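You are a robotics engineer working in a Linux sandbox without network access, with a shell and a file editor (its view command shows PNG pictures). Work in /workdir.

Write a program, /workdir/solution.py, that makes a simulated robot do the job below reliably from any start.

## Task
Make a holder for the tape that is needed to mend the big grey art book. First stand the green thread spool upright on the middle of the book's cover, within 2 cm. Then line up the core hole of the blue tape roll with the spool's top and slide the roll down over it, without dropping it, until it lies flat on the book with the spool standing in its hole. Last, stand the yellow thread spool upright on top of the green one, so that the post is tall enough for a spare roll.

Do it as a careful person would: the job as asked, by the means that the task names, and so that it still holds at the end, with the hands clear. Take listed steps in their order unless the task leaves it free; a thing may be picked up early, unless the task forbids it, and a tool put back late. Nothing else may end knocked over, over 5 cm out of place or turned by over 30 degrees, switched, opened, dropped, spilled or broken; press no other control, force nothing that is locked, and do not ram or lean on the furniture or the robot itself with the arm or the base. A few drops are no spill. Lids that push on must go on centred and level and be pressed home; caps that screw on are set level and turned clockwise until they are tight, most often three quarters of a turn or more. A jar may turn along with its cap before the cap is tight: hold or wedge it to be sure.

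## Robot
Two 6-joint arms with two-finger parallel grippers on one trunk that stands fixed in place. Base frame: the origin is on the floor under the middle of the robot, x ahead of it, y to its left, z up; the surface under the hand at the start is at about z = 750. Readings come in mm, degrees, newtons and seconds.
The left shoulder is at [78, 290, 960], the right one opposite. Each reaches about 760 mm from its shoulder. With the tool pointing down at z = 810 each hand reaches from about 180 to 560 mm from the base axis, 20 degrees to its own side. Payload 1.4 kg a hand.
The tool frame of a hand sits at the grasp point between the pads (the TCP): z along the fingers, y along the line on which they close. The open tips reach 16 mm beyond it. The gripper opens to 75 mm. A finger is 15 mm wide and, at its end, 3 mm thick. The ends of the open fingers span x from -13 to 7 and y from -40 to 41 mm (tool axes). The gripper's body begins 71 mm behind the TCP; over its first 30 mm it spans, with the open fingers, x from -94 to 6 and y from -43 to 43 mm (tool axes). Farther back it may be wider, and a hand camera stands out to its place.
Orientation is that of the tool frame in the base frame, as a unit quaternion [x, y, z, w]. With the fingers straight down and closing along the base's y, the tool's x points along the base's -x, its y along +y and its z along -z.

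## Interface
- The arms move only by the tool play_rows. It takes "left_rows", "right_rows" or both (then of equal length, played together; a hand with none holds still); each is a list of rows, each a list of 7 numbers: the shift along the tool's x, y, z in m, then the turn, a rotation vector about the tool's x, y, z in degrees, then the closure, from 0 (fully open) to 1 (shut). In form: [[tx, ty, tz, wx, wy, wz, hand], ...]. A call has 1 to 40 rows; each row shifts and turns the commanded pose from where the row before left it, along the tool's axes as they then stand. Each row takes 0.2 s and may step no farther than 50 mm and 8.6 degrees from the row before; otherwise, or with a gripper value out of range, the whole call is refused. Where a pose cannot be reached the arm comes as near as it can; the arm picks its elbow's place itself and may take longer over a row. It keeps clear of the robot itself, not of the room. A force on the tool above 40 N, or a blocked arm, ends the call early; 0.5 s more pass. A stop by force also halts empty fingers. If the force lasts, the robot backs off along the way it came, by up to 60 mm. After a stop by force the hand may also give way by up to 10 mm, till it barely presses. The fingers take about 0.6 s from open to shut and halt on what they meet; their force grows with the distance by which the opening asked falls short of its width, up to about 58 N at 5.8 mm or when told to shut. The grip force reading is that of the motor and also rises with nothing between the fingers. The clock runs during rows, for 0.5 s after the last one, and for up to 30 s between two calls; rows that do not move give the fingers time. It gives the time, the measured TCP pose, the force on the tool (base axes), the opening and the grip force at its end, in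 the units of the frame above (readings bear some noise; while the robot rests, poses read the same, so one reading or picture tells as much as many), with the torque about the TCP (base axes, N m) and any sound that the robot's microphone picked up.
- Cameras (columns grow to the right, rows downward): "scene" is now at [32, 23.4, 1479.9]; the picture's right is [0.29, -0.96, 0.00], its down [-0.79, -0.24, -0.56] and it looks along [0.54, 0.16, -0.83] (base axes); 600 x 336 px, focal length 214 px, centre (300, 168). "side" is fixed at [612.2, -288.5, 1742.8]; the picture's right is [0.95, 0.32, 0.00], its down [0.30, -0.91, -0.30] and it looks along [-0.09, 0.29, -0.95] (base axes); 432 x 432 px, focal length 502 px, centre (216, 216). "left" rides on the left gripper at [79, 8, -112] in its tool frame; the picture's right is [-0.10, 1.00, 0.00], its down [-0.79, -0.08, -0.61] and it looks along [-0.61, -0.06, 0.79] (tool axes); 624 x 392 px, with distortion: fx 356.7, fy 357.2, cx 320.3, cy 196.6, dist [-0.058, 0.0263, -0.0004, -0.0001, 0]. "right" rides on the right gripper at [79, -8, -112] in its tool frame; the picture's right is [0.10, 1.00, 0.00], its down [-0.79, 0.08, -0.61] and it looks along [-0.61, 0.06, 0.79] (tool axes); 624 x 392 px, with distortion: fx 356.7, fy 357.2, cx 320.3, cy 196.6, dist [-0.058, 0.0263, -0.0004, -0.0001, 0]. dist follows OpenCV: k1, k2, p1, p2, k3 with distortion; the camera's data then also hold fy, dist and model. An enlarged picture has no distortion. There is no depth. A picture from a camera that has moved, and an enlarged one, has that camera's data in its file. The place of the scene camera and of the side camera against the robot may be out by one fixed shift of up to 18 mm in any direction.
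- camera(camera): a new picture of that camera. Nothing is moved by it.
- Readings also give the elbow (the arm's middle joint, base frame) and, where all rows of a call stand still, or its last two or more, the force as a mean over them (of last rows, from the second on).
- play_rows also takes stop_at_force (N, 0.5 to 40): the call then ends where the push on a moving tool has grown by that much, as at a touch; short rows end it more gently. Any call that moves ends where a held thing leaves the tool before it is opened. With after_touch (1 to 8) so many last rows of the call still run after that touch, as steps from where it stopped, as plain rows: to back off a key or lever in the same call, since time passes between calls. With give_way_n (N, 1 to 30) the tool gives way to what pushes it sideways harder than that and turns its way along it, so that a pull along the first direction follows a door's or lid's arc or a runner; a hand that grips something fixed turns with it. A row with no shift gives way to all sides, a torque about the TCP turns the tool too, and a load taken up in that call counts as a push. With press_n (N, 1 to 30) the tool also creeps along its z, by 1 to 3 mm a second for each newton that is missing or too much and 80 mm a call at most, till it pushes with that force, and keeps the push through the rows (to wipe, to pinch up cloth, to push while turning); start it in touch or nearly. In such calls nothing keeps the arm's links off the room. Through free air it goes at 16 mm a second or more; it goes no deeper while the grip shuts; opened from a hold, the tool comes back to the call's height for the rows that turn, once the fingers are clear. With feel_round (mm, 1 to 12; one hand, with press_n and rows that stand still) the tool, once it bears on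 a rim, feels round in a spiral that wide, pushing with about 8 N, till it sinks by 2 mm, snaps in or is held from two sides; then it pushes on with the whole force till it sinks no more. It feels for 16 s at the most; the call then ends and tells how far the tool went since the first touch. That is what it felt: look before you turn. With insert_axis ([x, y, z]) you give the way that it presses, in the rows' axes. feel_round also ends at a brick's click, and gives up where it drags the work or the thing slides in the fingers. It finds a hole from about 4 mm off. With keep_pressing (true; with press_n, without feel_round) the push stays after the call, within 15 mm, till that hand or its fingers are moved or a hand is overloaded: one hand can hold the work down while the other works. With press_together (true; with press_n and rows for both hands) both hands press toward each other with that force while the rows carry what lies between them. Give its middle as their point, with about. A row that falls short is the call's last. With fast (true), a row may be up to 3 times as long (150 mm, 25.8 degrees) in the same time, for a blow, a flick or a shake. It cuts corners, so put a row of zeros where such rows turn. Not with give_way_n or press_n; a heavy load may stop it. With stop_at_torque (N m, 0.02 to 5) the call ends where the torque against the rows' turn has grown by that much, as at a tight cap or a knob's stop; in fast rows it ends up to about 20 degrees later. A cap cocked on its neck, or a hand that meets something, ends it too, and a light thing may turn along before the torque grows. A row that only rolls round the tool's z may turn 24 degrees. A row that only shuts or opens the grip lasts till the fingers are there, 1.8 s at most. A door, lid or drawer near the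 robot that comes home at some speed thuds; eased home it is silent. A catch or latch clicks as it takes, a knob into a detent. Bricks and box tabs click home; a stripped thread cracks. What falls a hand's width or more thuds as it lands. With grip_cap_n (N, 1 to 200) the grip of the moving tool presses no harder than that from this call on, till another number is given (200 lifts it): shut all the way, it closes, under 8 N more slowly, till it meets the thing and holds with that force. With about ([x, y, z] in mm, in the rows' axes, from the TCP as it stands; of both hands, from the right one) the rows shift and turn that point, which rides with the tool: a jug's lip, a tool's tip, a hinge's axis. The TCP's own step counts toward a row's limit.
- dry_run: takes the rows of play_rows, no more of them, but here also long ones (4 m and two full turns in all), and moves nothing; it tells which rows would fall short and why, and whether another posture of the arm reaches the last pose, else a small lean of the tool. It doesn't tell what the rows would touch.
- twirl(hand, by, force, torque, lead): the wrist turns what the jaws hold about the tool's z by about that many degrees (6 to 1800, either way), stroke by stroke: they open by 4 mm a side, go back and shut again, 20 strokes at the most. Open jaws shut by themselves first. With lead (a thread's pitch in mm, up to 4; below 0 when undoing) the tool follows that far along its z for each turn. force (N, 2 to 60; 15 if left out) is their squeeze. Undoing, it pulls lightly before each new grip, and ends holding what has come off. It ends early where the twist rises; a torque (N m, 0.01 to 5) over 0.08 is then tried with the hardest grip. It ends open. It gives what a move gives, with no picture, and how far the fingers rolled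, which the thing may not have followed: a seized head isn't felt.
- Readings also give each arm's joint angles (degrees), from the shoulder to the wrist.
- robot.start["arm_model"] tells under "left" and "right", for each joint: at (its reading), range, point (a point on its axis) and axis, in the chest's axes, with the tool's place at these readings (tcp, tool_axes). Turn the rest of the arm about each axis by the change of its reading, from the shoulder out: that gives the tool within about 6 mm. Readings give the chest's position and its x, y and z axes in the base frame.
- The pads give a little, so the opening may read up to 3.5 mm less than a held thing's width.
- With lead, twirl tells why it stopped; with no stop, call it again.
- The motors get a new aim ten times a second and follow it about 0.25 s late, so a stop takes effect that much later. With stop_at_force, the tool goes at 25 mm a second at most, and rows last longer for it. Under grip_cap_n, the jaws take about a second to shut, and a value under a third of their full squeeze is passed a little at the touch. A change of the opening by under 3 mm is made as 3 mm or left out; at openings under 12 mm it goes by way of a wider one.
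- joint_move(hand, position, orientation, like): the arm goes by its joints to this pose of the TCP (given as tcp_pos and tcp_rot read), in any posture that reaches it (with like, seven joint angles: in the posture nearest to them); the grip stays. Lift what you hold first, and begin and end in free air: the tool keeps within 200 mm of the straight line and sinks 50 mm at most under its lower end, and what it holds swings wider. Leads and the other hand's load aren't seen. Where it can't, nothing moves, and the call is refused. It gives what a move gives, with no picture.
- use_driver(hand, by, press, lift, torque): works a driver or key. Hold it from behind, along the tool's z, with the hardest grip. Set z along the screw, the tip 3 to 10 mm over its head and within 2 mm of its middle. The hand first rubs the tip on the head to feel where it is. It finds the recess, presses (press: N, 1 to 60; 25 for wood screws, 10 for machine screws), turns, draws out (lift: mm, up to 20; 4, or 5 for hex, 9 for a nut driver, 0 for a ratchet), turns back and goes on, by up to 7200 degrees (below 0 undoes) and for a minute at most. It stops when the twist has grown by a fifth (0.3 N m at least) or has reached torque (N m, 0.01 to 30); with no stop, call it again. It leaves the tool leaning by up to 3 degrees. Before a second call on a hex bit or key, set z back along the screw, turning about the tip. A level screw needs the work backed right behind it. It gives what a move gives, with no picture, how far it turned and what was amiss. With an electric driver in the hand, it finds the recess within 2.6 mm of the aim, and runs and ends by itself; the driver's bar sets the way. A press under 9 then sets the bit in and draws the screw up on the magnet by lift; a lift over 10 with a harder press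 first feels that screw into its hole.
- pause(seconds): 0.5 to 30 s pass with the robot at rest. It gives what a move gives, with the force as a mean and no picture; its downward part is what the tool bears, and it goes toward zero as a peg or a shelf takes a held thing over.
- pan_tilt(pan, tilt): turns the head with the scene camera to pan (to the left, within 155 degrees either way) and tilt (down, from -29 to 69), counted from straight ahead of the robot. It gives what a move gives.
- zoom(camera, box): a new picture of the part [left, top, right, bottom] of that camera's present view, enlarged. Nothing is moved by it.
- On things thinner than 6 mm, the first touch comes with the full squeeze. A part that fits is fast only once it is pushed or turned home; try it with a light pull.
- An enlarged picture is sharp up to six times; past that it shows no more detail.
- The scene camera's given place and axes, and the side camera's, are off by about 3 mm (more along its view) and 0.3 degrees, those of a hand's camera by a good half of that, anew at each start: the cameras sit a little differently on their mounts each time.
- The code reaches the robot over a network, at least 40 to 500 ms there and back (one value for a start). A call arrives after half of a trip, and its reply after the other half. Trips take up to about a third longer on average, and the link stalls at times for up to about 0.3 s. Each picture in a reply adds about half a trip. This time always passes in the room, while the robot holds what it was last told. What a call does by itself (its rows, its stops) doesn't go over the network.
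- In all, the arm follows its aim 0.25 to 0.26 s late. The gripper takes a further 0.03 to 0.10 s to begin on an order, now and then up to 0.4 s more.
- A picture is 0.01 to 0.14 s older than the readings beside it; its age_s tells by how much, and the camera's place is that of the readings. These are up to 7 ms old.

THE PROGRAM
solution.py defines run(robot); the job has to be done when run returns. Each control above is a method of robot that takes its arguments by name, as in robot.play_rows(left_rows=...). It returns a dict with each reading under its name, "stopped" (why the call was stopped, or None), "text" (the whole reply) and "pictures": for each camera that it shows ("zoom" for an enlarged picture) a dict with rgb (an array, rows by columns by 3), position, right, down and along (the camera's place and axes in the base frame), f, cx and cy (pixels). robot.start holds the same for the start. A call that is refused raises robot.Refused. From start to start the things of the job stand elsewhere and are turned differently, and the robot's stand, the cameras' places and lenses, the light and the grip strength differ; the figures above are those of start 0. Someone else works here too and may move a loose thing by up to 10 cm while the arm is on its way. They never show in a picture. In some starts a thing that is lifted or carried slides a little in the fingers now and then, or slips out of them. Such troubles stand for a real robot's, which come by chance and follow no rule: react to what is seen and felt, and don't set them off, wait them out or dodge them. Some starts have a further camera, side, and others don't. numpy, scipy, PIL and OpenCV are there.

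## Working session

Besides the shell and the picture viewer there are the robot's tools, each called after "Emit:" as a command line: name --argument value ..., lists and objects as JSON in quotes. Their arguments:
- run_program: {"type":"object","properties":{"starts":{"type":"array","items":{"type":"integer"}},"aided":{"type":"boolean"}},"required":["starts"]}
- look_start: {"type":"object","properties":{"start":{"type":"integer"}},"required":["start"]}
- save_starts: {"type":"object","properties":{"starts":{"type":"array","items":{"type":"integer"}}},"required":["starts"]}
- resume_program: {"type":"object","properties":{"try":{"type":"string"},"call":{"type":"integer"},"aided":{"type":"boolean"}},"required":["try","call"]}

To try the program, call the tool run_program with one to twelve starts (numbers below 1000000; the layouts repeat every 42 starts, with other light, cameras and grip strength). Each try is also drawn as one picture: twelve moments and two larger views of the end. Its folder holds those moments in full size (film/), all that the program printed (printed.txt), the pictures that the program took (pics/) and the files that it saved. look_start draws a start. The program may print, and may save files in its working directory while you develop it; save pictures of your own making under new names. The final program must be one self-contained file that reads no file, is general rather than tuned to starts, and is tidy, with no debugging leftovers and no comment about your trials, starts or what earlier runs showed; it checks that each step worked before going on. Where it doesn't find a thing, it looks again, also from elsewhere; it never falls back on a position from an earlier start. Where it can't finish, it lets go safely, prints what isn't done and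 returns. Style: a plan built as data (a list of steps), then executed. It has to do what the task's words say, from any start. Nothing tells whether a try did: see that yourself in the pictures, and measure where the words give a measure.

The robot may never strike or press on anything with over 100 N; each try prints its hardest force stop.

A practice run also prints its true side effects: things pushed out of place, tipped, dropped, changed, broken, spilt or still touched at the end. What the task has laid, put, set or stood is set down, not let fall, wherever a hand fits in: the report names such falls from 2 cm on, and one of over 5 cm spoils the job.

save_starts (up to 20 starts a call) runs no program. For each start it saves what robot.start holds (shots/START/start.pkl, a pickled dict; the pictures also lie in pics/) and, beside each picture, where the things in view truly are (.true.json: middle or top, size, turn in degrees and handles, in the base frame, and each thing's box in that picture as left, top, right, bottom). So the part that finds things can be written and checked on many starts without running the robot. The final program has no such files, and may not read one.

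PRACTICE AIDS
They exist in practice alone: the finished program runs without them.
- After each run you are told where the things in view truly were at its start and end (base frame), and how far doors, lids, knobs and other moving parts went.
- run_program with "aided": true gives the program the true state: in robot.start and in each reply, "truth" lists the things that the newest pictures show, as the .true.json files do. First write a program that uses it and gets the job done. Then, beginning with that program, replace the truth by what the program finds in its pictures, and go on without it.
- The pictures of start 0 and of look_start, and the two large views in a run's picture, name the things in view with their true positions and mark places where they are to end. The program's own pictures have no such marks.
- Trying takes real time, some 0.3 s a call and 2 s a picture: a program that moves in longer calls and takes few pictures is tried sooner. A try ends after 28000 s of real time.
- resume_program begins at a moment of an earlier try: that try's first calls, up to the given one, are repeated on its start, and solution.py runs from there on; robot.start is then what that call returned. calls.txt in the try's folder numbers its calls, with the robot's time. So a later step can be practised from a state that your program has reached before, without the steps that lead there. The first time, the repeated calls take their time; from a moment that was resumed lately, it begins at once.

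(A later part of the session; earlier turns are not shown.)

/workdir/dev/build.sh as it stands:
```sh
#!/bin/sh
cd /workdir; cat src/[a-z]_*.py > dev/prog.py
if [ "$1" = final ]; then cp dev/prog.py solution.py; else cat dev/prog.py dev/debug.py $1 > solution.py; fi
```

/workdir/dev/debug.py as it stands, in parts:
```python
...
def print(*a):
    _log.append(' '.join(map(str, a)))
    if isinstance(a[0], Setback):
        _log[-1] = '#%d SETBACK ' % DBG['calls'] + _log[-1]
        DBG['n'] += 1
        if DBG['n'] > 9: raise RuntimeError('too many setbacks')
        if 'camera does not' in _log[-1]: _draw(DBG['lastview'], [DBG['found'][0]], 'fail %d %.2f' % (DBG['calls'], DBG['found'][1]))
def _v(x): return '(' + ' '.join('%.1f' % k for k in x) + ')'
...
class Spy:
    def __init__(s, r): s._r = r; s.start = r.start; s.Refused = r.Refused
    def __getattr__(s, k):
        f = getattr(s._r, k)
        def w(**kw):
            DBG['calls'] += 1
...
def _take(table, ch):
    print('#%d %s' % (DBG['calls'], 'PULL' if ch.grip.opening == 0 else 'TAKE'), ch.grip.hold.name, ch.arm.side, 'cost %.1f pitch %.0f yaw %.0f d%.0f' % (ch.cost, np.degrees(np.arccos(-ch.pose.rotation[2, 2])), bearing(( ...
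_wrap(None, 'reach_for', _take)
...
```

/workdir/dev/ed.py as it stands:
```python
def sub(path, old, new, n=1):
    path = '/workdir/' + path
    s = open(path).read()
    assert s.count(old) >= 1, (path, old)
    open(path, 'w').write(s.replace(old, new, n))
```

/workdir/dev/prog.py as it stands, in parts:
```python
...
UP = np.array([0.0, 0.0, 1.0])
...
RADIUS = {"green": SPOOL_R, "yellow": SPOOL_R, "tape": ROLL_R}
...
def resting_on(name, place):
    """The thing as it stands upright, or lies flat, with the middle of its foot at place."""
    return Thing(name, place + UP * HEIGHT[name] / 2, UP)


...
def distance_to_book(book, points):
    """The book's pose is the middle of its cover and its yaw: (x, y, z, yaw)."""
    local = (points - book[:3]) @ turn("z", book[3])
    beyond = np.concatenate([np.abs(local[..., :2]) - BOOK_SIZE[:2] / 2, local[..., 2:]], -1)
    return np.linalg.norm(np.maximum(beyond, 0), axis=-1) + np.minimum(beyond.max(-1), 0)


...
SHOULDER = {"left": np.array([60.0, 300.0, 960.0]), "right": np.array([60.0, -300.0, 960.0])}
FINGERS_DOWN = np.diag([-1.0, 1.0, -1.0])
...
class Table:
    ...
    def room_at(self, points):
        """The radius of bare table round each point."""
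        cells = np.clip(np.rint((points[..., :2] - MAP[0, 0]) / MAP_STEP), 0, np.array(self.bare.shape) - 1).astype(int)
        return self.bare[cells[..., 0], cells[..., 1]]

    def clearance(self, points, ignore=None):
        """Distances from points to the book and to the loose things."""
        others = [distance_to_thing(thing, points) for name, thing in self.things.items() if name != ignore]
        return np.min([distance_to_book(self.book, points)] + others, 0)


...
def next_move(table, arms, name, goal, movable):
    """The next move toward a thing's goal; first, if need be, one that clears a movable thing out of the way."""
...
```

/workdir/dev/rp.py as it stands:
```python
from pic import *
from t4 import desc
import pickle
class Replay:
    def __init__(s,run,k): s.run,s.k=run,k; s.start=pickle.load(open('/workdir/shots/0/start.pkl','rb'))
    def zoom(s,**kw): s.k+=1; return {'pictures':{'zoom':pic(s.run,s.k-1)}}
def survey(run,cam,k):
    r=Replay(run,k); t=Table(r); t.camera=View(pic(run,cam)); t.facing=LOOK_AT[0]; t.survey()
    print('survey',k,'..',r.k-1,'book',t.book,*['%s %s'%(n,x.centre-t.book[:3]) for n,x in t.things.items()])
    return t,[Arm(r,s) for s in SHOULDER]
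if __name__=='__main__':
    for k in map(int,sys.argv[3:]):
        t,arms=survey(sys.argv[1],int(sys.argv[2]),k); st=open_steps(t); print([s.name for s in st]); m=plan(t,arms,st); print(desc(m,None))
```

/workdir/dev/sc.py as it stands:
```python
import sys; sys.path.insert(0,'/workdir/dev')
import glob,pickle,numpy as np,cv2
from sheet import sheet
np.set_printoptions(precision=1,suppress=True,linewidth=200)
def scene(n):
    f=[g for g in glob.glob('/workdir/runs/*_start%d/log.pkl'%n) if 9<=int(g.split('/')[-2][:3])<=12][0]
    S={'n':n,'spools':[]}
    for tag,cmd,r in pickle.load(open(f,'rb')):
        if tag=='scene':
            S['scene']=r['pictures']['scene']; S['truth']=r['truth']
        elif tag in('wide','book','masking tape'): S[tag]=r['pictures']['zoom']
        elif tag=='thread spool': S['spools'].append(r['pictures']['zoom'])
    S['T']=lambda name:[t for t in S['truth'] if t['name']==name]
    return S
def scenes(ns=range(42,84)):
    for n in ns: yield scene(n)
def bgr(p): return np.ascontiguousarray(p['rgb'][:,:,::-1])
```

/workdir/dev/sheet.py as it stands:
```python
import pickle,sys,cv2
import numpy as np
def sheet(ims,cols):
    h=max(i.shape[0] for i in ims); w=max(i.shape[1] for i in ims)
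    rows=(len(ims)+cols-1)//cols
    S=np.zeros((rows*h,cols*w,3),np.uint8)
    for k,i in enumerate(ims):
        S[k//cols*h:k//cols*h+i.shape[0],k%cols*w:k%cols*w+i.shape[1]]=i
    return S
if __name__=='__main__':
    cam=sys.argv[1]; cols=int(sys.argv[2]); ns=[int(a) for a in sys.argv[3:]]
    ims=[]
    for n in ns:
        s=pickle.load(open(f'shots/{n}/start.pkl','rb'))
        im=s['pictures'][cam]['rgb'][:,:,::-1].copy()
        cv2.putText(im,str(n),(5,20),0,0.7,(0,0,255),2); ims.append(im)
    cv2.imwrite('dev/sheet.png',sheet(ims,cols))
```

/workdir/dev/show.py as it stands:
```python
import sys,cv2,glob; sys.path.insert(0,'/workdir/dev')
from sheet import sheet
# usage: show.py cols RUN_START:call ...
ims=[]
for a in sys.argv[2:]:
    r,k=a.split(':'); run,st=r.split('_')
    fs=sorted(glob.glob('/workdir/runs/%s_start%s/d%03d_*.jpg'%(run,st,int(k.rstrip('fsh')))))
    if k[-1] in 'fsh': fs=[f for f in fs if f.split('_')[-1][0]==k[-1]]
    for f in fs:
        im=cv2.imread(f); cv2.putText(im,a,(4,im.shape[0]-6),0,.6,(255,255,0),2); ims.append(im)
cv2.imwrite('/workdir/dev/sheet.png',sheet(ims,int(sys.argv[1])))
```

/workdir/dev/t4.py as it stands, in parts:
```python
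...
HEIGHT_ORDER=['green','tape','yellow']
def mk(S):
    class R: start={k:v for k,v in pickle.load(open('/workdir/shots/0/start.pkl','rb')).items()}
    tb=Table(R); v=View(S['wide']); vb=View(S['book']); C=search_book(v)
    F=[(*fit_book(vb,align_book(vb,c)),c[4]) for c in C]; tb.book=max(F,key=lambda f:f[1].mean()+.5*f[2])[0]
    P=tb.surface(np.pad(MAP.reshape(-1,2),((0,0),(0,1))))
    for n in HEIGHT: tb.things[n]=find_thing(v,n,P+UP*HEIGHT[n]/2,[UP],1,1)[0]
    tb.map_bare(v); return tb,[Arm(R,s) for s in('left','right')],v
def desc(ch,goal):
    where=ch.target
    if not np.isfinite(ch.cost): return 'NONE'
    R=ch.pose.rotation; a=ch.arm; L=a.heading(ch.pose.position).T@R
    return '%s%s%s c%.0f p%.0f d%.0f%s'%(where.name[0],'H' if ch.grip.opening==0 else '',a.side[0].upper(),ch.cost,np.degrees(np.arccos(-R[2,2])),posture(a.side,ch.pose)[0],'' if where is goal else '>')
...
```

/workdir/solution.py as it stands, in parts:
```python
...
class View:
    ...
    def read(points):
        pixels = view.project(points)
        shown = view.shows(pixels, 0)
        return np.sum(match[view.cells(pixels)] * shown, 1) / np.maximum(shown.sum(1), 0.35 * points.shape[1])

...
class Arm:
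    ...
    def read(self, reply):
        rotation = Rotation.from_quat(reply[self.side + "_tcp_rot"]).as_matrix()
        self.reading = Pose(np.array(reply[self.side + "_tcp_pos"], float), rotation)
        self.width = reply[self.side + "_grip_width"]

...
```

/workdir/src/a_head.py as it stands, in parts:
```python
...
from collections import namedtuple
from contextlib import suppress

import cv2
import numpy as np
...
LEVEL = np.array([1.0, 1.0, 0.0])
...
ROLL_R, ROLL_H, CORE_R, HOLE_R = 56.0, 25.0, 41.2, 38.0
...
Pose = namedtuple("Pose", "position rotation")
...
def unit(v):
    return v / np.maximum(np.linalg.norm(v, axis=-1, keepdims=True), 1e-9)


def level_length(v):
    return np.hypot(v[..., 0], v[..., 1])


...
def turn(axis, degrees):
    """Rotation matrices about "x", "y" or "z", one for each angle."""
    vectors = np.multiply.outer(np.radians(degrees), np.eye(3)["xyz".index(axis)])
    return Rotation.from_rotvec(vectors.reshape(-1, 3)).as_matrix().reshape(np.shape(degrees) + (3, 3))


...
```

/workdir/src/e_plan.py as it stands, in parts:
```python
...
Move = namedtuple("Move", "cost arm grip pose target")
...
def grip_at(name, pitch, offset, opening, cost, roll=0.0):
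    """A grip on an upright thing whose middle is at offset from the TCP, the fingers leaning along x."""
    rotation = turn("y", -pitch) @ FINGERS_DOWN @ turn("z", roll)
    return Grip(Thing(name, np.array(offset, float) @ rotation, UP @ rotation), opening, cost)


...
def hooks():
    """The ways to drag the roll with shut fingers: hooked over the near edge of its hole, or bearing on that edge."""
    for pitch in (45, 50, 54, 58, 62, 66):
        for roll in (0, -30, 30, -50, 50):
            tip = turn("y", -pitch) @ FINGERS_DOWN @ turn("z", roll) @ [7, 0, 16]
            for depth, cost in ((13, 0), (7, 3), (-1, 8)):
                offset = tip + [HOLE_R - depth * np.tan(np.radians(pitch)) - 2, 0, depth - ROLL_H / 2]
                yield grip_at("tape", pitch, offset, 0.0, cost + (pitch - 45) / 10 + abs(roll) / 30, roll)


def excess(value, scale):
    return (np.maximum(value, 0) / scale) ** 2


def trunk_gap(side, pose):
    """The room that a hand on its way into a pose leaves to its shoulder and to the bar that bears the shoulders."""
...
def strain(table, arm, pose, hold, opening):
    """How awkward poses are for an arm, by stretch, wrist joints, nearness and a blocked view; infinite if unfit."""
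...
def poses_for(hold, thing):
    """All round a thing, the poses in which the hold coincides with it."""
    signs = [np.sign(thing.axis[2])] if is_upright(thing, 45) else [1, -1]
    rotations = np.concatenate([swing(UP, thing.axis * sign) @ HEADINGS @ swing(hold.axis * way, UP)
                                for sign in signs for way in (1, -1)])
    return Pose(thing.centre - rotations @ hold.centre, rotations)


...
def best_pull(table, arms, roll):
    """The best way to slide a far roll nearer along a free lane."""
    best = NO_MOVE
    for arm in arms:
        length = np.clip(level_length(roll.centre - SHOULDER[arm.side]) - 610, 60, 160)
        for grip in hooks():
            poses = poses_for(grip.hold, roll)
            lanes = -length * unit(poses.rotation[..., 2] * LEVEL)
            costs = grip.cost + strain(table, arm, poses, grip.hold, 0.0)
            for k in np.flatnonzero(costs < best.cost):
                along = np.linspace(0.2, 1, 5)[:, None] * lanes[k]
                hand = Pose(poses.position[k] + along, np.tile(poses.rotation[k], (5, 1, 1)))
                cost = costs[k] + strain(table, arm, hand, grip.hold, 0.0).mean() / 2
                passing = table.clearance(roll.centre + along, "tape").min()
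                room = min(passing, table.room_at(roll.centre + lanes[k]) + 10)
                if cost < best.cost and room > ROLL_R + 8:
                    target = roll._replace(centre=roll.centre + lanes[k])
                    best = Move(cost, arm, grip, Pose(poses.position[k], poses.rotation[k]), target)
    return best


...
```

```bash
cd /workdir/dev; python3 - <<'EOF'
from ed import sub
sub('src/e_plan.py','''    """The ways to drag the roll with shut fingers: hooked over the near edge of its hole, or bearing on that edge."""
    for pitch in (45, 50, 54, 58, 62, 66):
        for roll in (0, -30, 30, -50, 50):
            tip = turn("y", -pitch) @ FINGERS_DOWN @ turn("z", roll) @ [7, 0, 16]
            for depth, cost in ((13, 0), (7, 3), (-1, 8)):
                offset = tip + [HOLE_R - depth * np.tan(np.radians(pitch)) - 2, 0, depth - ROLL_H / 2]
                yield grip_at("tape", pitch, offset, 0.0, cost + (pitch - 45) / 10 + abs(roll) / 30, roll)
''','''    """The ways to drag the roll with shut fingers: hooked over the near edge of its hole, or bearing on that edge.

    With the hand rolled on its side, the fingertips reach farthest; then they bear on top of the near wall.
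    """
    ways = [(pitch, roll, HOLE_R - depth * np.tan(np.radians(pitch)) - 2, depth, cost)
            for pitch in (45, 50, 54, 58, 62, 66) for roll in (0, -30, 30, -50, 50)
            for depth, cost in ((13, 0), (7, 3), (-1, 8))]
    ways += [(pitch, roll, radius, 3, cost)
             for pitch in (62, 66, 70) for roll in (-70, 70, -90, 90) for radius, cost in ((39, 12), (47, 16))]
    for pitch, roll, radius, depth, cost in ways:
        tip = turn("y", -pitch) @ FINGERS_DOWN @ turn("z", roll) @ [7, 0, 16]
        offset = tip + [radius, 0, depth - ROLL_H / 2]
        yield grip_at("tape", pitch, offset, 0.0, cost + (pitch - 45) / 10 + abs(roll) / 30, roll)
''')
sub('src/e_plan.py','''        length = np.clip(level_length(roll.centre - SHOULDER[arm.side]) - 610, 60, 160)
        for grip in hooks():
            poses = poses_for(grip.hold, roll)
            lanes = -length * unit(poses.rotation[..., 2] * LEVEL)
            costs = grip.cost + strain(table, arm, poses, grip.hold, 0.0)
            for k in np.flatnonzero(costs < best.cost):
                along = np.linspace(0.2, 1, 5)[:, None] * lanes[k]
                hand = Pose(poses.position[k] + along, np.tile(poses.rotation[k], (5, 1, 1)))
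                cost = costs[k] + strain(table, arm, hand, grip.hold, 0.0).mean() / 2
                passing = table.clearance(roll.centre + along, "tape").min()
                room = min(passing, table.room_at(roll.centre + lanes[k]) + 10)
                if cost < best.cost and room > ROLL_R + 8:
                    target = roll._replace(centre=roll.centre + lanes[k])
                    best = Move(cost, arm, grip, Pose(poses.position[k], poses.rotation[k]), target)
''','''        wanted = np.clip(level_length(roll.centre - SHOULDER[arm.side]) - 610, 60, 160)
        for grip in hooks():
            poses = poses_for(grip.hold, roll)
            costs = grip.cost + strain(table, arm, poses, grip.hold, 0.0)
            for k, length in product(np.flatnonzero(costs < best.cost), (wanted, 50)):
                along = np.linspace(-0.2, -1, 5)[:, None] * length * unit(poses.rotation[k, :, 2] * LEVEL)
                hand = Pose(poses.position[k] + along, np.tile(poses.rotation[k], (5, 1, 1)))
                cost = costs[k] + strain(table, arm, hand, grip.hold, 0.0).mean() / 2 + 12 * (length < wanted)
                passing = table.clearance(roll.centre + along, "tape").min()
                room = min(passing, table.room_at(roll.centre + along[-1]) + 10)
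                if cost < best.cost and room > ROLL_R + 8:
                    target = roll._replace(centre=roll.centre + along[-1])
                    best = Move(cost, arm, grip, Pose(poses.position[k], poses.rotation[k]), target)
''')
sub('src/a_head.py','from contextlib import suppress\n','from contextlib import suppress\nfrom itertools import product\n')
sub('dev/debug.py',"    def __init__(s, r): s._r = r; s.start = r.start; s.Refused = r.Refused\n",
"""    def __init__(s, r):
        s._r = r; s.start = dict(r.start); s.Refused = r.Refused
        if 'scene' not in (s.start.get('pictures') or {}): s.start['pictures'] = r.camera(camera='scene')['pictures']
""")
sub('dev/debug.py',"'hold', _v(ch.grip.hold.centre))","'hold', _v(ch.grip.hold.centre), 'to', _v(ch.target.centre))")
EOF
cd ..; sh dev/build.sh; cd dev; time python3 rp.py 044_start84036 4 85; python3 t4.py > o2.txt 2>&1; diff <(sed 's/ [0-9]*s$//' o1.txt) <(sed 's/ [0-9]*s$//' o2.txt); awk '{print $NF}' o2.txt | sort -n | tail -3
```

```text
survey 85 .. 89 book [435.7  11.  787.6 132.9] green [ 1.  1. 27.] yellow [ 185.1 -240.    -9.2] tape [385.1 -47.9 -24. ]
['tape', 'yellow']
yR c1 p37 d443>
14s
15s
16s
real	0m4.334s
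user	0m4.080s
sys	0m0.189s
```

Emit:
resume_program --try "044_start84036" --call 84

```text
start 84036: the program ran to its end; ended at 298 s after 157 calls; force stops 0; side effects: none; picture: runs/045_start84036/film.png
truly, at the start (base frame, mm): thread spool middle [528.0, -183.0, 777.0], turned 22.0 degrees; art book middle [437.0, -1.0, 768.0], turned 133.0 degrees; masking tape middle [743.0, -47.0, 762.0], turned 44.0 degrees; thread spool middle [623.0, -241.0, 777.0], turned 69.0 degrees; blank watercolour board middle [361.0, 297.0, 751.0], turned -45.0 degrees; watercolour pan middle [456.0, 350.0, 758.0], turned -135.0 degrees; watercolour pan middle [414.0, 392.0, 758.0], turned -135.0 degrees; wash brush middle [325.0, 417.0, 755.0], turned -133.0 degrees
truly, at the end (base frame, mm): thread spool middle [437.0, 0.0, 813.0], turned 70.0 degrees; art book middle [437.0, -1.0, 768.0], turned 133.0 degrees; masking tape middle [447.0, -4.0, 798.0], turned 88.0 degrees; thread spool middle [435.0, -3.0, 867.0], turned 61.0 degrees; wet watercolour board middle [191.0, 481.0, 751.0], turned -47.0 degrees; wash brush middle [325.0, 417.0, 755.0], turned -133.0 degrees; taped line drawing middle [262.0, 757.0, 810.0], turned -45.0 degrees; paint dryer middle [444.0, 511.0, 784.0], turned 45.0 degrees; light box middle [262.0, 757.0, 780.0], turned -45.0 degrees; paint dryer power switch middle [487.0, 531.0, 820.0], turned to -0.0 degrees (shut 0.0, open 50.0); watercolour pan middle [414.0, 392.0, 758.0], turned -135.0 degrees; blank watercolour board middle [361.0, 297.0, 751.0], turned -45.0 degrees; watercolour pan middle [456.0, 350.0, 758.0], turned -135.0 degrees
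truly, parts that move: light box power switch turns from 0 (shut) to 50 (open) degrees: -0 at the start, -0 to -0 on the way, -0 at the end; table easel drawer slides from 0 (shut) to 150 (open) mm: 0 at the start, 0 to 0 on the way, 0 at the end; paint dryer power switch turns from 0 (shut) to 50 (open) degrees: -0 at the start, -0 to -0 on the way, -0 at the end
The tape holder stands.
```

```bash
cd /workdir; f=runs/045_start84036/dbg.txt; grep -E "SURVEY|TAKE|PULL|SETBACK|!!" $f | cut -c1-170; grep -A16 -m1 PULL $f | grep -vE "book sides|refresh|find" | cut -c1-140; k=$(grep -A16 -m1 PULL $f | grep " see " | awk '{print $1}' | tr -d '#' | sed 's/^/045_84036:/'); python3 dev/show.py 3 $k
```

```text
#7 SURVEY book (435.5 11.1 787.7 133.0) green (1.0 1.0 27.0) yellow (185.1 -240.0 -9.2) tape (385.1 -47.9 -24.0)
#7 TAKE yellow right cost 1.4 pitch 37 yaw 3 d443 hold (4.4 0.0 -0.7) to (292.0 152.0 778.7)
#40 SURVEY book (435.5 11.1 787.7 133.0) green (1.0 1.0 27.0) yellow (-132.4 123.2 -8.9) tape (385.1 -48.0 -24.0)
#40 PULL tape right cost 41.3 pitch 70 yaw 55 d504 hold (4.6 -6.7 63.4) to (682.1 -116.9 763.7)
#58 SURVEY book (435.4 11.3 787.8 133.0) green (1.0 0.9 27.0) yellow (-132.4 123.0 -8.9) tape (372.5 -52.7 -24.0)
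#58 PULL tape right cost 27.3 pitch 66 yaw 37 d500 hold (4.9 -2.5 56.4) to (669.4 -121.6 763.8)
#76 SURVEY book (435.4 11.2 787.8 133.0) green (1.0 0.9 27.0) yellow (-132.4 123.0 -8.9) tape (340.7 -66.0 -24.0)
#76 PULL tape right cost 17.5 pitch 58 yaw 44 d498 hold (1.6 -6.5 39.9) to (648.9 -128.4 763.8)
#93 SURVEY book (435.4 11.3 787.8 133.0) green (1.0 0.9 27.0) yellow (-132.3 123.0 -8.9) tape (216.2 -129.6 -24.0)
#93 TAKE tape right cost 1.5 pitch 41 yaw -13 d455 hold (8.3 48.0 3.4) to (436.4 12.1 800.3)
#127 SURVEY book (435.4 11.3 787.8 133.0) green (1.0 0.9 27.0) yellow (-132.4 123.0 -8.9) tape (10.8 -2.8 12.0)
#127 TAKE yellow right cost 1.1 pitch 36 yaw 49 d409 hold (4.4 0.0 -0.7) to (436.4 12.2 868.8)
#156 SURVEY book (435.4 11.2 787.8 133.0) green (0.9 1.2 27.0) yellow (-1.8 -2.1 81.0) tape (10.8 -2.7 12.0)
#40 PULL tape right cost 41.3 pitch 70 yaw 55 d504 hold (4.6 -6.7 63.4) to (682.1 -116.9 763.7)
   #41 r n2 at (199.1 -519.8 998.0) lag (-0.7 -0.7 -2.0) d363 F (-1.1 1.5 -0.3) w0.0/38 
   #42 r n25 at (691.8 -128.3 932.4) lag (-1.6 -7.9 2.4) d414 F (-10.5 -0.8 1.0) w0.0/39 
   #43 r n5 at (691.9 -127.5 840.1) lag (-1.3 -7.2 2.8) d411 F (-2.0 -0.3 3.6) w0.0/38 
  #45 see tape s0.88 moved (-2.7 5.7 9.9) rel (150.2 46.1 -59.7) lean (3.3 4.7 -3.2)
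   #46 r n5 at (741.2 -85.7 837.4) lag (-0.6 -8.3 5.6) d464 F (-12.1 -0.6 4.3) w0.0/38 
  #47 see tape s1.00 moved (-3.5 2.6 2.2) rel (88.8 17.8 -54.8) lean (3.5 5.0 -3.2)
   #48 r n4 at (766.8 -64.8 805.8) lag (2.4 -6.9 11.6) d497 F (-13.7 -0.8 5.5) w0.0/38 
  #49 see tape s0.52 moved (1.3 1.4 0.7) rel (59.5 6.0 -22.5) lean (3.5 5.0 -3.2)
   #50 r n17 at (623.6 -143.7 783.5) lag (-1.4 -4.4 -10.7) d344 F (3.2 0.9 -3.1) w0.0/39 
   #51 r n5 at (624.8 -143.4 857.6) lag (-0.2 -4.4 -6.6) d334 F (2.9 0.7 -3.8) w0.0/38 
   #52 r n27 at (197.8 -521.0 998.2) lag (-0.3 -2.4 -1.8) d359 F (-5.0 -0.1 -3.0) w0.0/38 
#58 SURVEY book (435.4 11.3 787.8 133.0) green (1.0 0.9 27.0) yellow (-132.4 123.0 -8.9) tape (372.5 -52.7 -24.0)
#58 PULL tape right cost 27.3 pitch 66 yaw 37 d500 hold (4.9 -2.5 56.4) to (669.4 -121.6 763.8)
   #59 r n2 at (197.9 -520.7 998.3) lag (-0.5 -2.2 -1.7) d359 F (-3.4 -0.1 -1.4) w0.0/38 
```

View /workdir/dev/sheet.png

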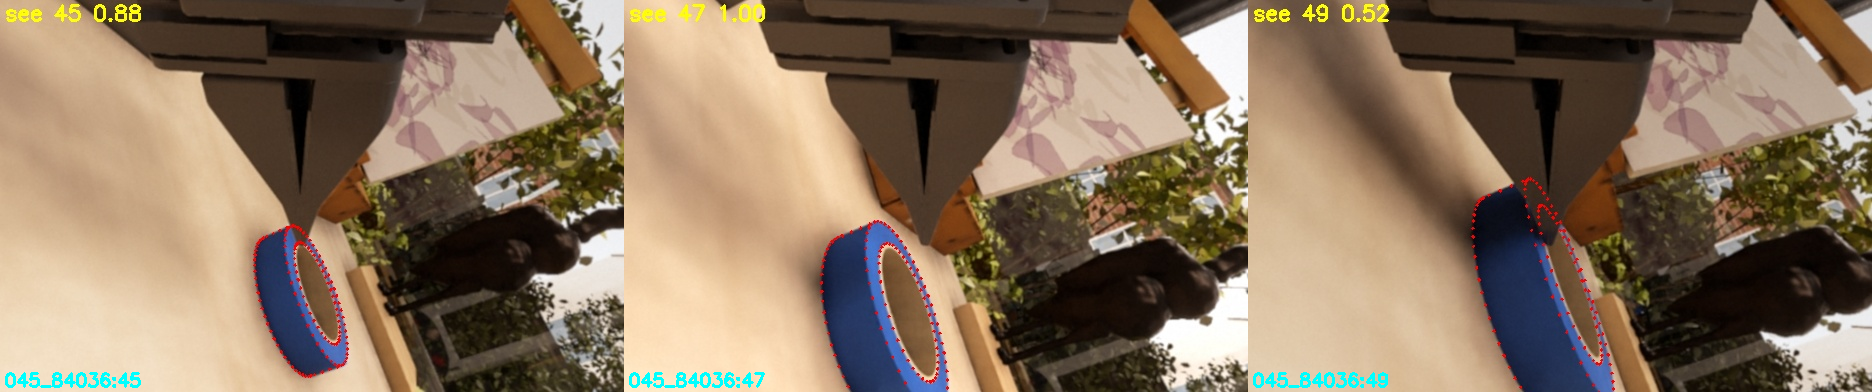

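```bash
cd /workdir/dev; awk '{print $NF}' o1.txt | sort -n | tail -1; nproc; cat > mc.py <<'EOF'
import os; os.environ['OMP_NUM_THREADS']='1'; os.environ['OPENBLAS_NUM_THREADS']='1'
from t4 import *
from multiprocessing import Pool
cv2.setNumThreads(1)
D=float(sys.argv[1])
def one(n):
    tb0,arms,v=mk(scene(n+42)); out=[]
    for i,name in enumerate(HEIGHT_ORDER):
        goal=resting_on(name,tb0.book[:3]+UP*54*(name=='yellow'))
        for a in range(0,360,45):
            tb=copy.copy(tb0); tb.things=dict(tb0.things)
            for e in HEIGHT_ORDER[:i]: tb.things[e]=resting_on(e,tb.book[:3])
            t=tb.things[name]; c=t.centre+D*turn('z',a+n*7)[:,0]
            if tb.clearance(c*LEVEL+(tb.floor+10)*UP,name)<RADIUS[name]+3 or tb.room_at(c)<RADIUS[name]*.8: continue
            tb.things[name]=t._replace(centre=c); line=''; ok=False
            for k in range(6):
                ch=next_move(tb,arms,name,goal,HEIGHT_ORDER[i+1:]); line+=' '+desc(ch,goal)
                if ch.target is None: break
                tb.things[ch.target.name]=ch.target
                if ch.target is goal: ok=True; break
            far=min(level_length(c-s) for s in SHOULDER.values())
            out.append('%s %d %s %s far %.0f book %.0f |%s'%('ok' if ok else 'BAD',n,name,c[:2].round(),far,distance_to_book(tb.book,c*LEVEL+(tb.floor+10)*UP)-RADIUS[name],line))
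    return out
if __name__=='__main__':
    with Pool(2) as p:
        for out in p.imap_unordered(one,range(42)): print('\n'.join(out),flush=True)
EOF
python3 mc.py 80 > mc80.txt 2>&1; grep -c ^ok mc80.txt; grep -v ^ok mc80.txt
```

```text
14s
2
Still running in the background as job /tmp/bash_jobs.1000/322d5c903a41 (pid 12292).
```

```bash
cd /workdir/dev; grep -c ^ok mc80.txt; grep -v ^ok mc80.txt; echo; grep ^ok mc80.txt | grep -E " c(3[5-9]|[4-9][0-9]) " | cut -c1-150
```

```text
859
BAD 21 green [764. -63.] far 743 book 83 | NONE
BAD 21 green [776.  -3.] far 775 book 28 | NONE
BAD 24 green [734.   2.] far 737 book 107 | NONE
BAD 25 green [ 793. -143.] far 750 book 103 | NONE
BAD 25 green [775. -84.] far 747 book 44 | NONE
BAD 39 tape [ 889. -268.] far 830 book 140 | NONE
BAD 39 tape [ 883. -155.] far 836 book 39 | NONE

ok 9 tape [ 863. -354.] far 805 book 137 | tHR c45 p66 d505> tR c6 p51 d467
ok 13 tape [ 847. -323.] far 787 book 162 | tHR c46 p66 d507> tR c15 p48 d457> tL c9 p51 d328
ok 13 tape [ 870. -266.] far 810 book 114 | tHR c63 p70 d509> tR c16 p48 d484> tL c9 p51 d328
ok 13 tape [ 845. -210.] far 790 book 53 | yR c0 p45 d439> tHR c45 p66 d499> tR c15 p48 d461> tL c9 p51 d295
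ok 17 green [750. -89.] far 722 book 54 | gR c44 p62 d510> gL c10 p56 d312
ok 23 tape [ 832. -190.] far 780 book 121 | tHR c35 p66 d500> tR c10 p48 d451> tL c5 p48 d415
ok 25 tape [ 850. -259.] far 791 book 189 | tHR c39 p66 d500> tR c8 p48 d466> tL c2 p48 d440
ok 26 tape [ 826. -128.] far 785 book 90 | tHR c44 p66 d497> tR c17 p48 d456> tL c12 p51 d361
ok 26 tape [800. -73.] far 774 book 34 | tHR c39 p66 d494> tR c17 p48 d453> tL c12 p51 d361
ok 31 tape [ 825. -115.] far 787 book 150 | tHR c36 p70 d495> tR c6 p48 d458> tL c1 p41 d414
ok 31 tape [810. -55.] far 789 book 89 | tHR c36 p66 d497> tR c7 p48 d464> tL c1 p41 d414
ok 39 tape [ 834. -295.] far 774 book 153 | tHR c40 p66 d493> tR c17 p48 d448> tL c11 p51 d501
```

```bash
cd /workdir; sh dev/build.sh final; python3 - <<'EOF'
import ast
s=open('/workdir/solution.py').read()
print(len(s.splitlines()),'lines; longest',max(map(len,s.splitlines())),[w for w in ('open(','pickle','truth','DBG','imwrite') if w in s])
t=ast.parse(s); used={n.id for n in ast.walk(t) if isinstance(n,ast.Name) and isinstance(n.ctx,ast.Load)}|{n.attr for n in ast.walk(t) if isinstance(n,ast.Attribute)}
print('unused',[n.name for n in ast.walk(t) if isinstance(n,(ast.FunctionDef,ast.ClassDef)) and n.name not in used and n.name not in('run','__init__')],[n.id for n in ast.walk(t) if isinstance(n,ast.Name) and isinstance(n.ctx,ast.Store) and n.id not in used and n.id!='_'])
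EOF
python3 -c "import solution"; cp solution.py dev/final_v3.py; grep -E "tH" dev/o2.txt | cut -d' ' -f1 | tr '\n' ' '
```

```text
1452 lines; longest 120 []
unused [] []
1 3 4 5 7 9 13 15 21 22 23 25 26 28 31 32 33 34 35 36 39 
```

Emit:
run_program --starts '[126001,126003,126013,126021,126023,126025,126026,126031,126034,126035,126036,126039]'

```text
start 126001: the program ran to its end; ended at 237 s after 200 calls; force stops 0; side effects: none; picture: runs/046_start126001/film.png
truly, at the start (base frame, mm): thread spool middle [535.0, -141.0, 777.0], turned 179.0 degrees; art book middle [641.0, 113.0, 768.0], turned 11.0 degrees; masking tape middle [739.0, -177.0, 762.0], turned -123.0 degrees; thread spool middle [502.0, -252.0, 777.0], turned 148.0 degrees
truly, at the end (base frame, mm): thread spool middle [648.0, 112.0, 813.0], turned -162.0 degrees; art book middle [641.0, 113.0, 768.0], turned 11.0 degrees; masking tape middle [649.0, 122.0, 798.0], turned -45.0 degrees; thread spool middle [646.0, 111.0, 867.0], turned -132.0 degrees
truly, parts that move: table easel drawer slides from 0 (shut) to 150 (open) mm: 0 at the start, 0 to 0 on the way, 0 at the end; paint dryer power switch turns from 0 (shut) to 50 (open) degrees: -0 at the start, -0 to -0 on the way, -0 at the end
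the hand camera does not find the tape roll where it was
The tape holder stands.

start 126003: the program ran to its end; ended at 211 s after 162 calls; force stops 0; side effects: none; picture: runs/046_start126003/film.png
truly, at the start (base frame, mm): thread spool middle [497.0, 13.0, 777.0], turned -31.0 degrees; art book middle [661.0, 191.0, 768.0], turned 92.0 degrees; masking tape middle [728.0, -123.0, 762.0], turned 33.0 degrees; thread spool middle [507.0, -93.0, 777.0], turned 72.0 degrees
truly, at the end (base frame, mm): thread spool middle [665.0, 194.0, 813.0], turned -76.0 degrees; art book middle [661.0, 191.0, 768.0], turned 92.0 degrees; masking tape middle [664.0, 186.0, 798.0], turned 82.0 degrees; thread spool middle [662.0, 194.0, 867.0], turned 102.0 degrees
truly, parts that move: table easel drawer slides from 0 (shut) to 150 (open) mm: 0 at the start, 0 to 0 on the way, 0 at the end
the hand camera does not find the tape roll where it was
The tape holder stands.

start 126013: the program ran to its end; ended at 339 s after 223 calls; force stops 0; side effects: none; picture: runs/046_start126013/film.png
truly, at the start (base frame, mm): thread spool middle [487.0, -151.0, 777.0], turned -9.0 degrees; art book middle [681.0, 64.0, 768.0], turned 174.0 degrees; masking tape middle [777.0, -254.0, 762.0], turned 10.0 degrees; thread spool middle [639.0, -249.0, 777.0], turned 166.0 degrees
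truly, at the end (base frame, mm): thread spool middle [681.0, 59.0, 813.0], turned 44.0 degrees; art book middle [681.0, 64.0, 768.0], turned 174.0 degrees; masking tape middle [675.0, 53.0, 798.0], turned 24.0 degrees; thread spool middle [680.0, 58.0, 867.0], turned -143.0 degrees
truly, parts that move: table easel drawer slides from 0 (shut) to 150 (open) mm: 0 at the start, 0 to 0 on the way, 0 at the end; paint dryer power switch turns from 0 (shut) to 50 (open) degrees: -0 at the start, -0 to -0 on the way, -0 at the end
the hand camera does not find the green spool where it was
The tape holder stands.

start 126021: the program ran to its end; ended at 238 s after 184 calls; force stops 0; side effects: none; picture: runs/046_start126021/film.png
truly, at the start (base frame, mm): thread spool middle [702.0, -23.0, 777.0], turned 158.0 degrees; art book middle [630.0, 181.0, 768.0], turned 0.0 degrees; masking tape middle [745.0, -192.0, 762.0], turned -150.0 degrees; thread spool middle [494.0, -114.0, 777.0], turned -92.0 degrees
truly, at the end (base frame, mm): thread spool middle [627.0, 176.0, 813.0], turned -164.0 degrees; art book middle [630.0, 181.0, 768.0], turned 0.0 degrees; masking tape middle [631.0, 168.0, 798.0], turned -112.0 degrees; thread spool middle [625.0, 176.0, 867.0], turned -64.0 degrees
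truly, parts that move: table easel drawer slides from 0 (shut) to 150 (open) mm: 0 at the start, 0 to 0 on the way, 0 at the end
The tape holder stands.

start 126023: the program ran to its end; ended at 284 s after 191 calls; force stops 0; side effects: none; picture: runs/046_start126023/film.png
truly, at the start (base frame, mm): thread spool middle [483.0, -97.0, 777.0], turned 88.0 degrees; art book middle [683.0, 96.0, 768.0], turned 98.0 degrees; masking tape middle [763.0, -229.0, 762.0], turned 21.0 degrees; thread spool middle [553.0, -263.0, 777.0], turned 59.0 degrees
truly, at the end (base frame, mm): thread spool middle [683.0, 86.0, 813.0], turned 113.0 degrees; art book middle [683.0, 96.0, 768.0], turned 98.0 degrees; masking tape middle [681.0, 78.0, 798.0], turned 51.0 degrees; thread spool middle [680.0, 84.0, 867.0], turned 111.0 degrees
truly, parts that move: table easel drawer slides from 0 (shut) to 150 (open) mm: 0 at the start, 0 to 0 on the way, 0 at the end; paint dryer power switch turns from 0 (shut) to 50 (open) degrees: -0 at the start, -0 to -0 on the way, -0 at the end
the green spool has been moved
The tape holder stands.

start 126025: the program ran to its end; ended at 263 s after 210 calls; force stops 0; side effects: none; picture: runs/046_start126025/film.png
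truly, at the start (base frame, mm): thread spool middle [700.0, -134.0, 777.0], turned 140.0 degrees; art book middle [646.0, 131.0, 768.0], turned 177.0 degrees; masking tape middle [759.0, -251.0, 762.0], turned -155.0 degrees; thread spool middle [595.0, -207.0, 777.0], turned -11.0 degrees
truly, at the end (base frame, mm): thread spool middle [661.0, 56.0, 813.0], turned -176.0 degrees; art book middle [659.0, 61.0, 768.0], turned 177.0 degrees; masking tape middle [658.0, 48.0, 798.0], turned -123.0 degrees; thread spool middle [659.0, 57.0, 867.0], turned 42.0 degrees
truly, parts that move: table easel drawer slides from 0 (shut) to 150 (open) mm: 0 at the start, 0 to 0 on the way, 0 at the end
The tape holder stands.

start 126026: the program ran to its end; ended at 199 s after 152 calls; force stops 0; side effects: none; picture: runs/046_start126026/film.png
truly, at the start (base frame, mm): thread spool middle [491.0, 63.0, 777.0], turned 9.0 degrees; art book middle [718.0, 168.0, 768.0], turned 1.0 degrees; masking tape middle [737.0, -130.0, 762.0], turned 25.0 degrees; thread spool middle [465.0, -200.0, 777.0], turned -85.0 degrees
truly, at the end (base frame, mm): thread spool middle [721.0, 161.0, 813.0], turned 30.0 degrees; art book middle [718.0, 168.0, 768.0], turned 1.0 degrees; masking tape middle [716.0, 155.0, 798.0], turned 39.0 degrees; thread spool middle [719.0, 161.0, 867.0], turned -42.0 degrees
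truly, parts that move: table easel drawer slides from 0 (shut) to 150 (open) mm: 0 at the start, 0 to 0 on the way, 0 at the end; paint dryer power switch turns from 0 (shut) to 50 (open) degrees: -0 at the start, -0 to -0 on the way, -0 at the end
The tape holder stands.

start 126031: the program ran to its end; ended at 272 s after 197 calls; force stops 0; side effects: none; picture: runs/046_start126031/film.png
truly, at the start (base frame, mm): thread spool middle [538.0, -68.0, 777.0], turned -135.0 degrees; art book middle [592.0, 183.0, 768.0], turned -81.0 degrees; masking tape middle [754.0, -100.0, 762.0], turned 105.0 degrees; thread spool middle [644.0, -196.0, 777.0], turned 127.0 degrees
truly, at the end (base frame, mm): thread spool middle [591.0, 177.0, 813.0], turned -119.0 degrees; art book middle [592.0, 183.0, 768.0], turned -81.0 degrees; masking tape middle [596.0, 184.0, 798.0], turned 166.0 degrees; thread spool middle [590.0, 177.0, 867.0], turned -180.0 degrees
truly, parts that move: table easel drawer slides from 0 (shut) to 150 (open) mm: 0 at the start, 0 to 0 on the way, 0 at the end; paint dryer power switch turns from 0 (shut) to 50 (open) degrees: -0 at the start, -0 to -0 on the way, -0 at the end
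the hand camera does not find the tape roll where it was
The tape holder stands.

start 126034: the program ran to its end; ended at 237 s after 191 calls; force stops 0; side effects: none; picture: runs/046_start126034/film.png
truly, at the start (base frame, mm): thread spool middle [567.0, -188.0, 777.0], turned -100.0 degrees; art book middle [631.0, 67.0, 768.0], turned 94.0 degrees; masking tape middle [756.0, -171.0, 762.0], turned 3.0 degrees; thread spool middle [637.0, -302.0, 777.0], turned 160.0 degrees
truly, at the end (base frame, mm): thread spool middle [629.0, 63.0, 813.0], turned -69.0 degrees; art book middle [631.0, 67.0, 768.0], turned 94.0 degrees; masking tape middle [628.0, 53.0, 798.0], turned 4.0 degrees; thread spool middle [626.0, 64.0, 867.0], turned -175.0 degrees
truly, parts that move: table easel drawer slides from 0 (shut) to 150 (open) mm: 0 at the start, 0 to 0 on the way, 0 at the end
The tape holder stands.

start 126035: the program ran to its end; ended at 207 s after 137 calls; force stops 0; side effects: none; picture: runs/046_start126035/film.png
truly, at the start (base frame, mm): thread spool middle [437.0, -213.0, 777.0], turned -162.0 degrees; art book middle [667.0, -25.0, 768.0], turned 3.0 degrees; masking tape middle [793.0, -269.0, 762.0], turned 170.0 degrees; thread spool middle [543.0, -346.0, 777.0], turned -42.0 degrees
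truly, at the end (base frame, mm): thread spool middle [671.0, -27.0, 813.0], turned -143.0 degrees; art book middle [667.0, -25.0, 768.0], turned 3.0 degrees; masking tape middle [676.0, -34.0, 798.0], turned -172.0 degrees; thread spool middle [672.0, -28.0, 867.0], turned -11.0 degrees
truly, parts that move: table easel drawer slides from 0 (shut) to 150 (open) mm: 0 at the start, 0 to 0 on the way, 0 at the end; paint dryer power switch turns from 0 (shut) to 50 (open) degrees: -0 at the start, -0 to -0 on the way, -0 at the end
the hand camera does not find the green spool where it was
The tape holder stands.

start 126036: the program ran to its end; ended at 142 s after 123 calls; force stops 0; side effects: none; picture: runs/046_start126036/film.png
truly, at the start (base frame, mm): thread spool middle [528.0, -183.0, 777.0], turned 22.0 degrees; art book middle [437.0, -1.0, 768.0], turned 133.0 degrees; masking tape middle [743.0, -47.0, 762.0], turned 44.0 degrees; thread spool middle [623.0, -241.0, 777.0], turned 69.0 degrees; blank watercolour board middle [361.0, 297.0, 751.0], turned -45.0 degrees; watercolour pan middle [456.0, 350.0, 758.0], turned -135.0 degrees; watercolour pan middle [414.0, 392.0, 758.0], turned -135.0 degrees; wash brush middle [325.0, 417.0, 755.0], turned -133.0 degrees
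truly, at the end (base frame, mm): thread spool middle [446.0, -6.0, 813.0], turned 69.0 degrees; art book middle [437.0, -1.0, 768.0], turned 133.0 degrees; masking tape middle [453.0, -13.0, 798.0], turned 58.0 degrees; thread spool middle [443.0, -9.0, 867.0], turned 101.0 degrees; wet watercolour board middle [191.0, 481.0, 751.0], turned -47.0 degrees; wash brush middle [325.0, 417.0, 755.0], turned -133.0 degrees; taped line drawing middle [262.0, 757.0, 810.0], turned -45.0 degrees; paint dryer middle [444.0, 511.0, 784.0], turned 45.0 degrees; light box middle [262.0, 757.0, 780.0], turned -45.0 degrees; paint dryer power switch middle [487.0, 531.0, 820.0], turned to -0.0 degrees (shut 0.0, open 50.0); watercolour pan middle [414.0, 392.0, 758.0], turned -135.0 degrees; blank watercolour board middle [361.0, 297.0, 751.0], turned -45.0 degrees; watercolour pan middle [456.0, 350.0, 758.0], turned -135.0 degrees
truly, parts that move: paint dryer power switch turns from 0 (shut) to 50 (open) degrees: -0 at the start, -0 to -0 on the way, -0 at the end; table easel drawer slides from 0 (shut) to 150 (open) mm: 0 at the start, 0 to 0 on the way, 0 at the end
The tape holder stands.

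start 126039: the program ran to its end; ended at 283 s after 165 calls; force stops 0; side effects: none; picture: runs/046_start126039/film.png
truly, at the start (base frame, mm): thread spool middle [491.0, -183.0, 777.0], turned -93.0 degrees; art book middle [652.0, 31.0, 768.0], turned 93.0 degrees; masking tape middle [818.0, -219.0, 762.0], turned -166.0 degrees; thread spool middle [531.0, -313.0, 777.0], turned -165.0 degrees
truly, at the end (base frame, mm): thread spool middle [657.0, 28.0, 813.0], turned -79.0 degrees; art book middle [652.0, 31.0, 768.0], turned 93.0 degrees; masking tape middle [653.0, 33.0, 798.0], turned -111.0 degrees; thread spool middle [653.0, 31.0, 867.0], turned 176.0 degrees
truly, parts that move: table easel drawer slides from 0 (shut) to 150 (open) mm: 0 at the start, 0 to 0 on the way, 0 at the end
the green spool has been moved
The tape holder stands.
```

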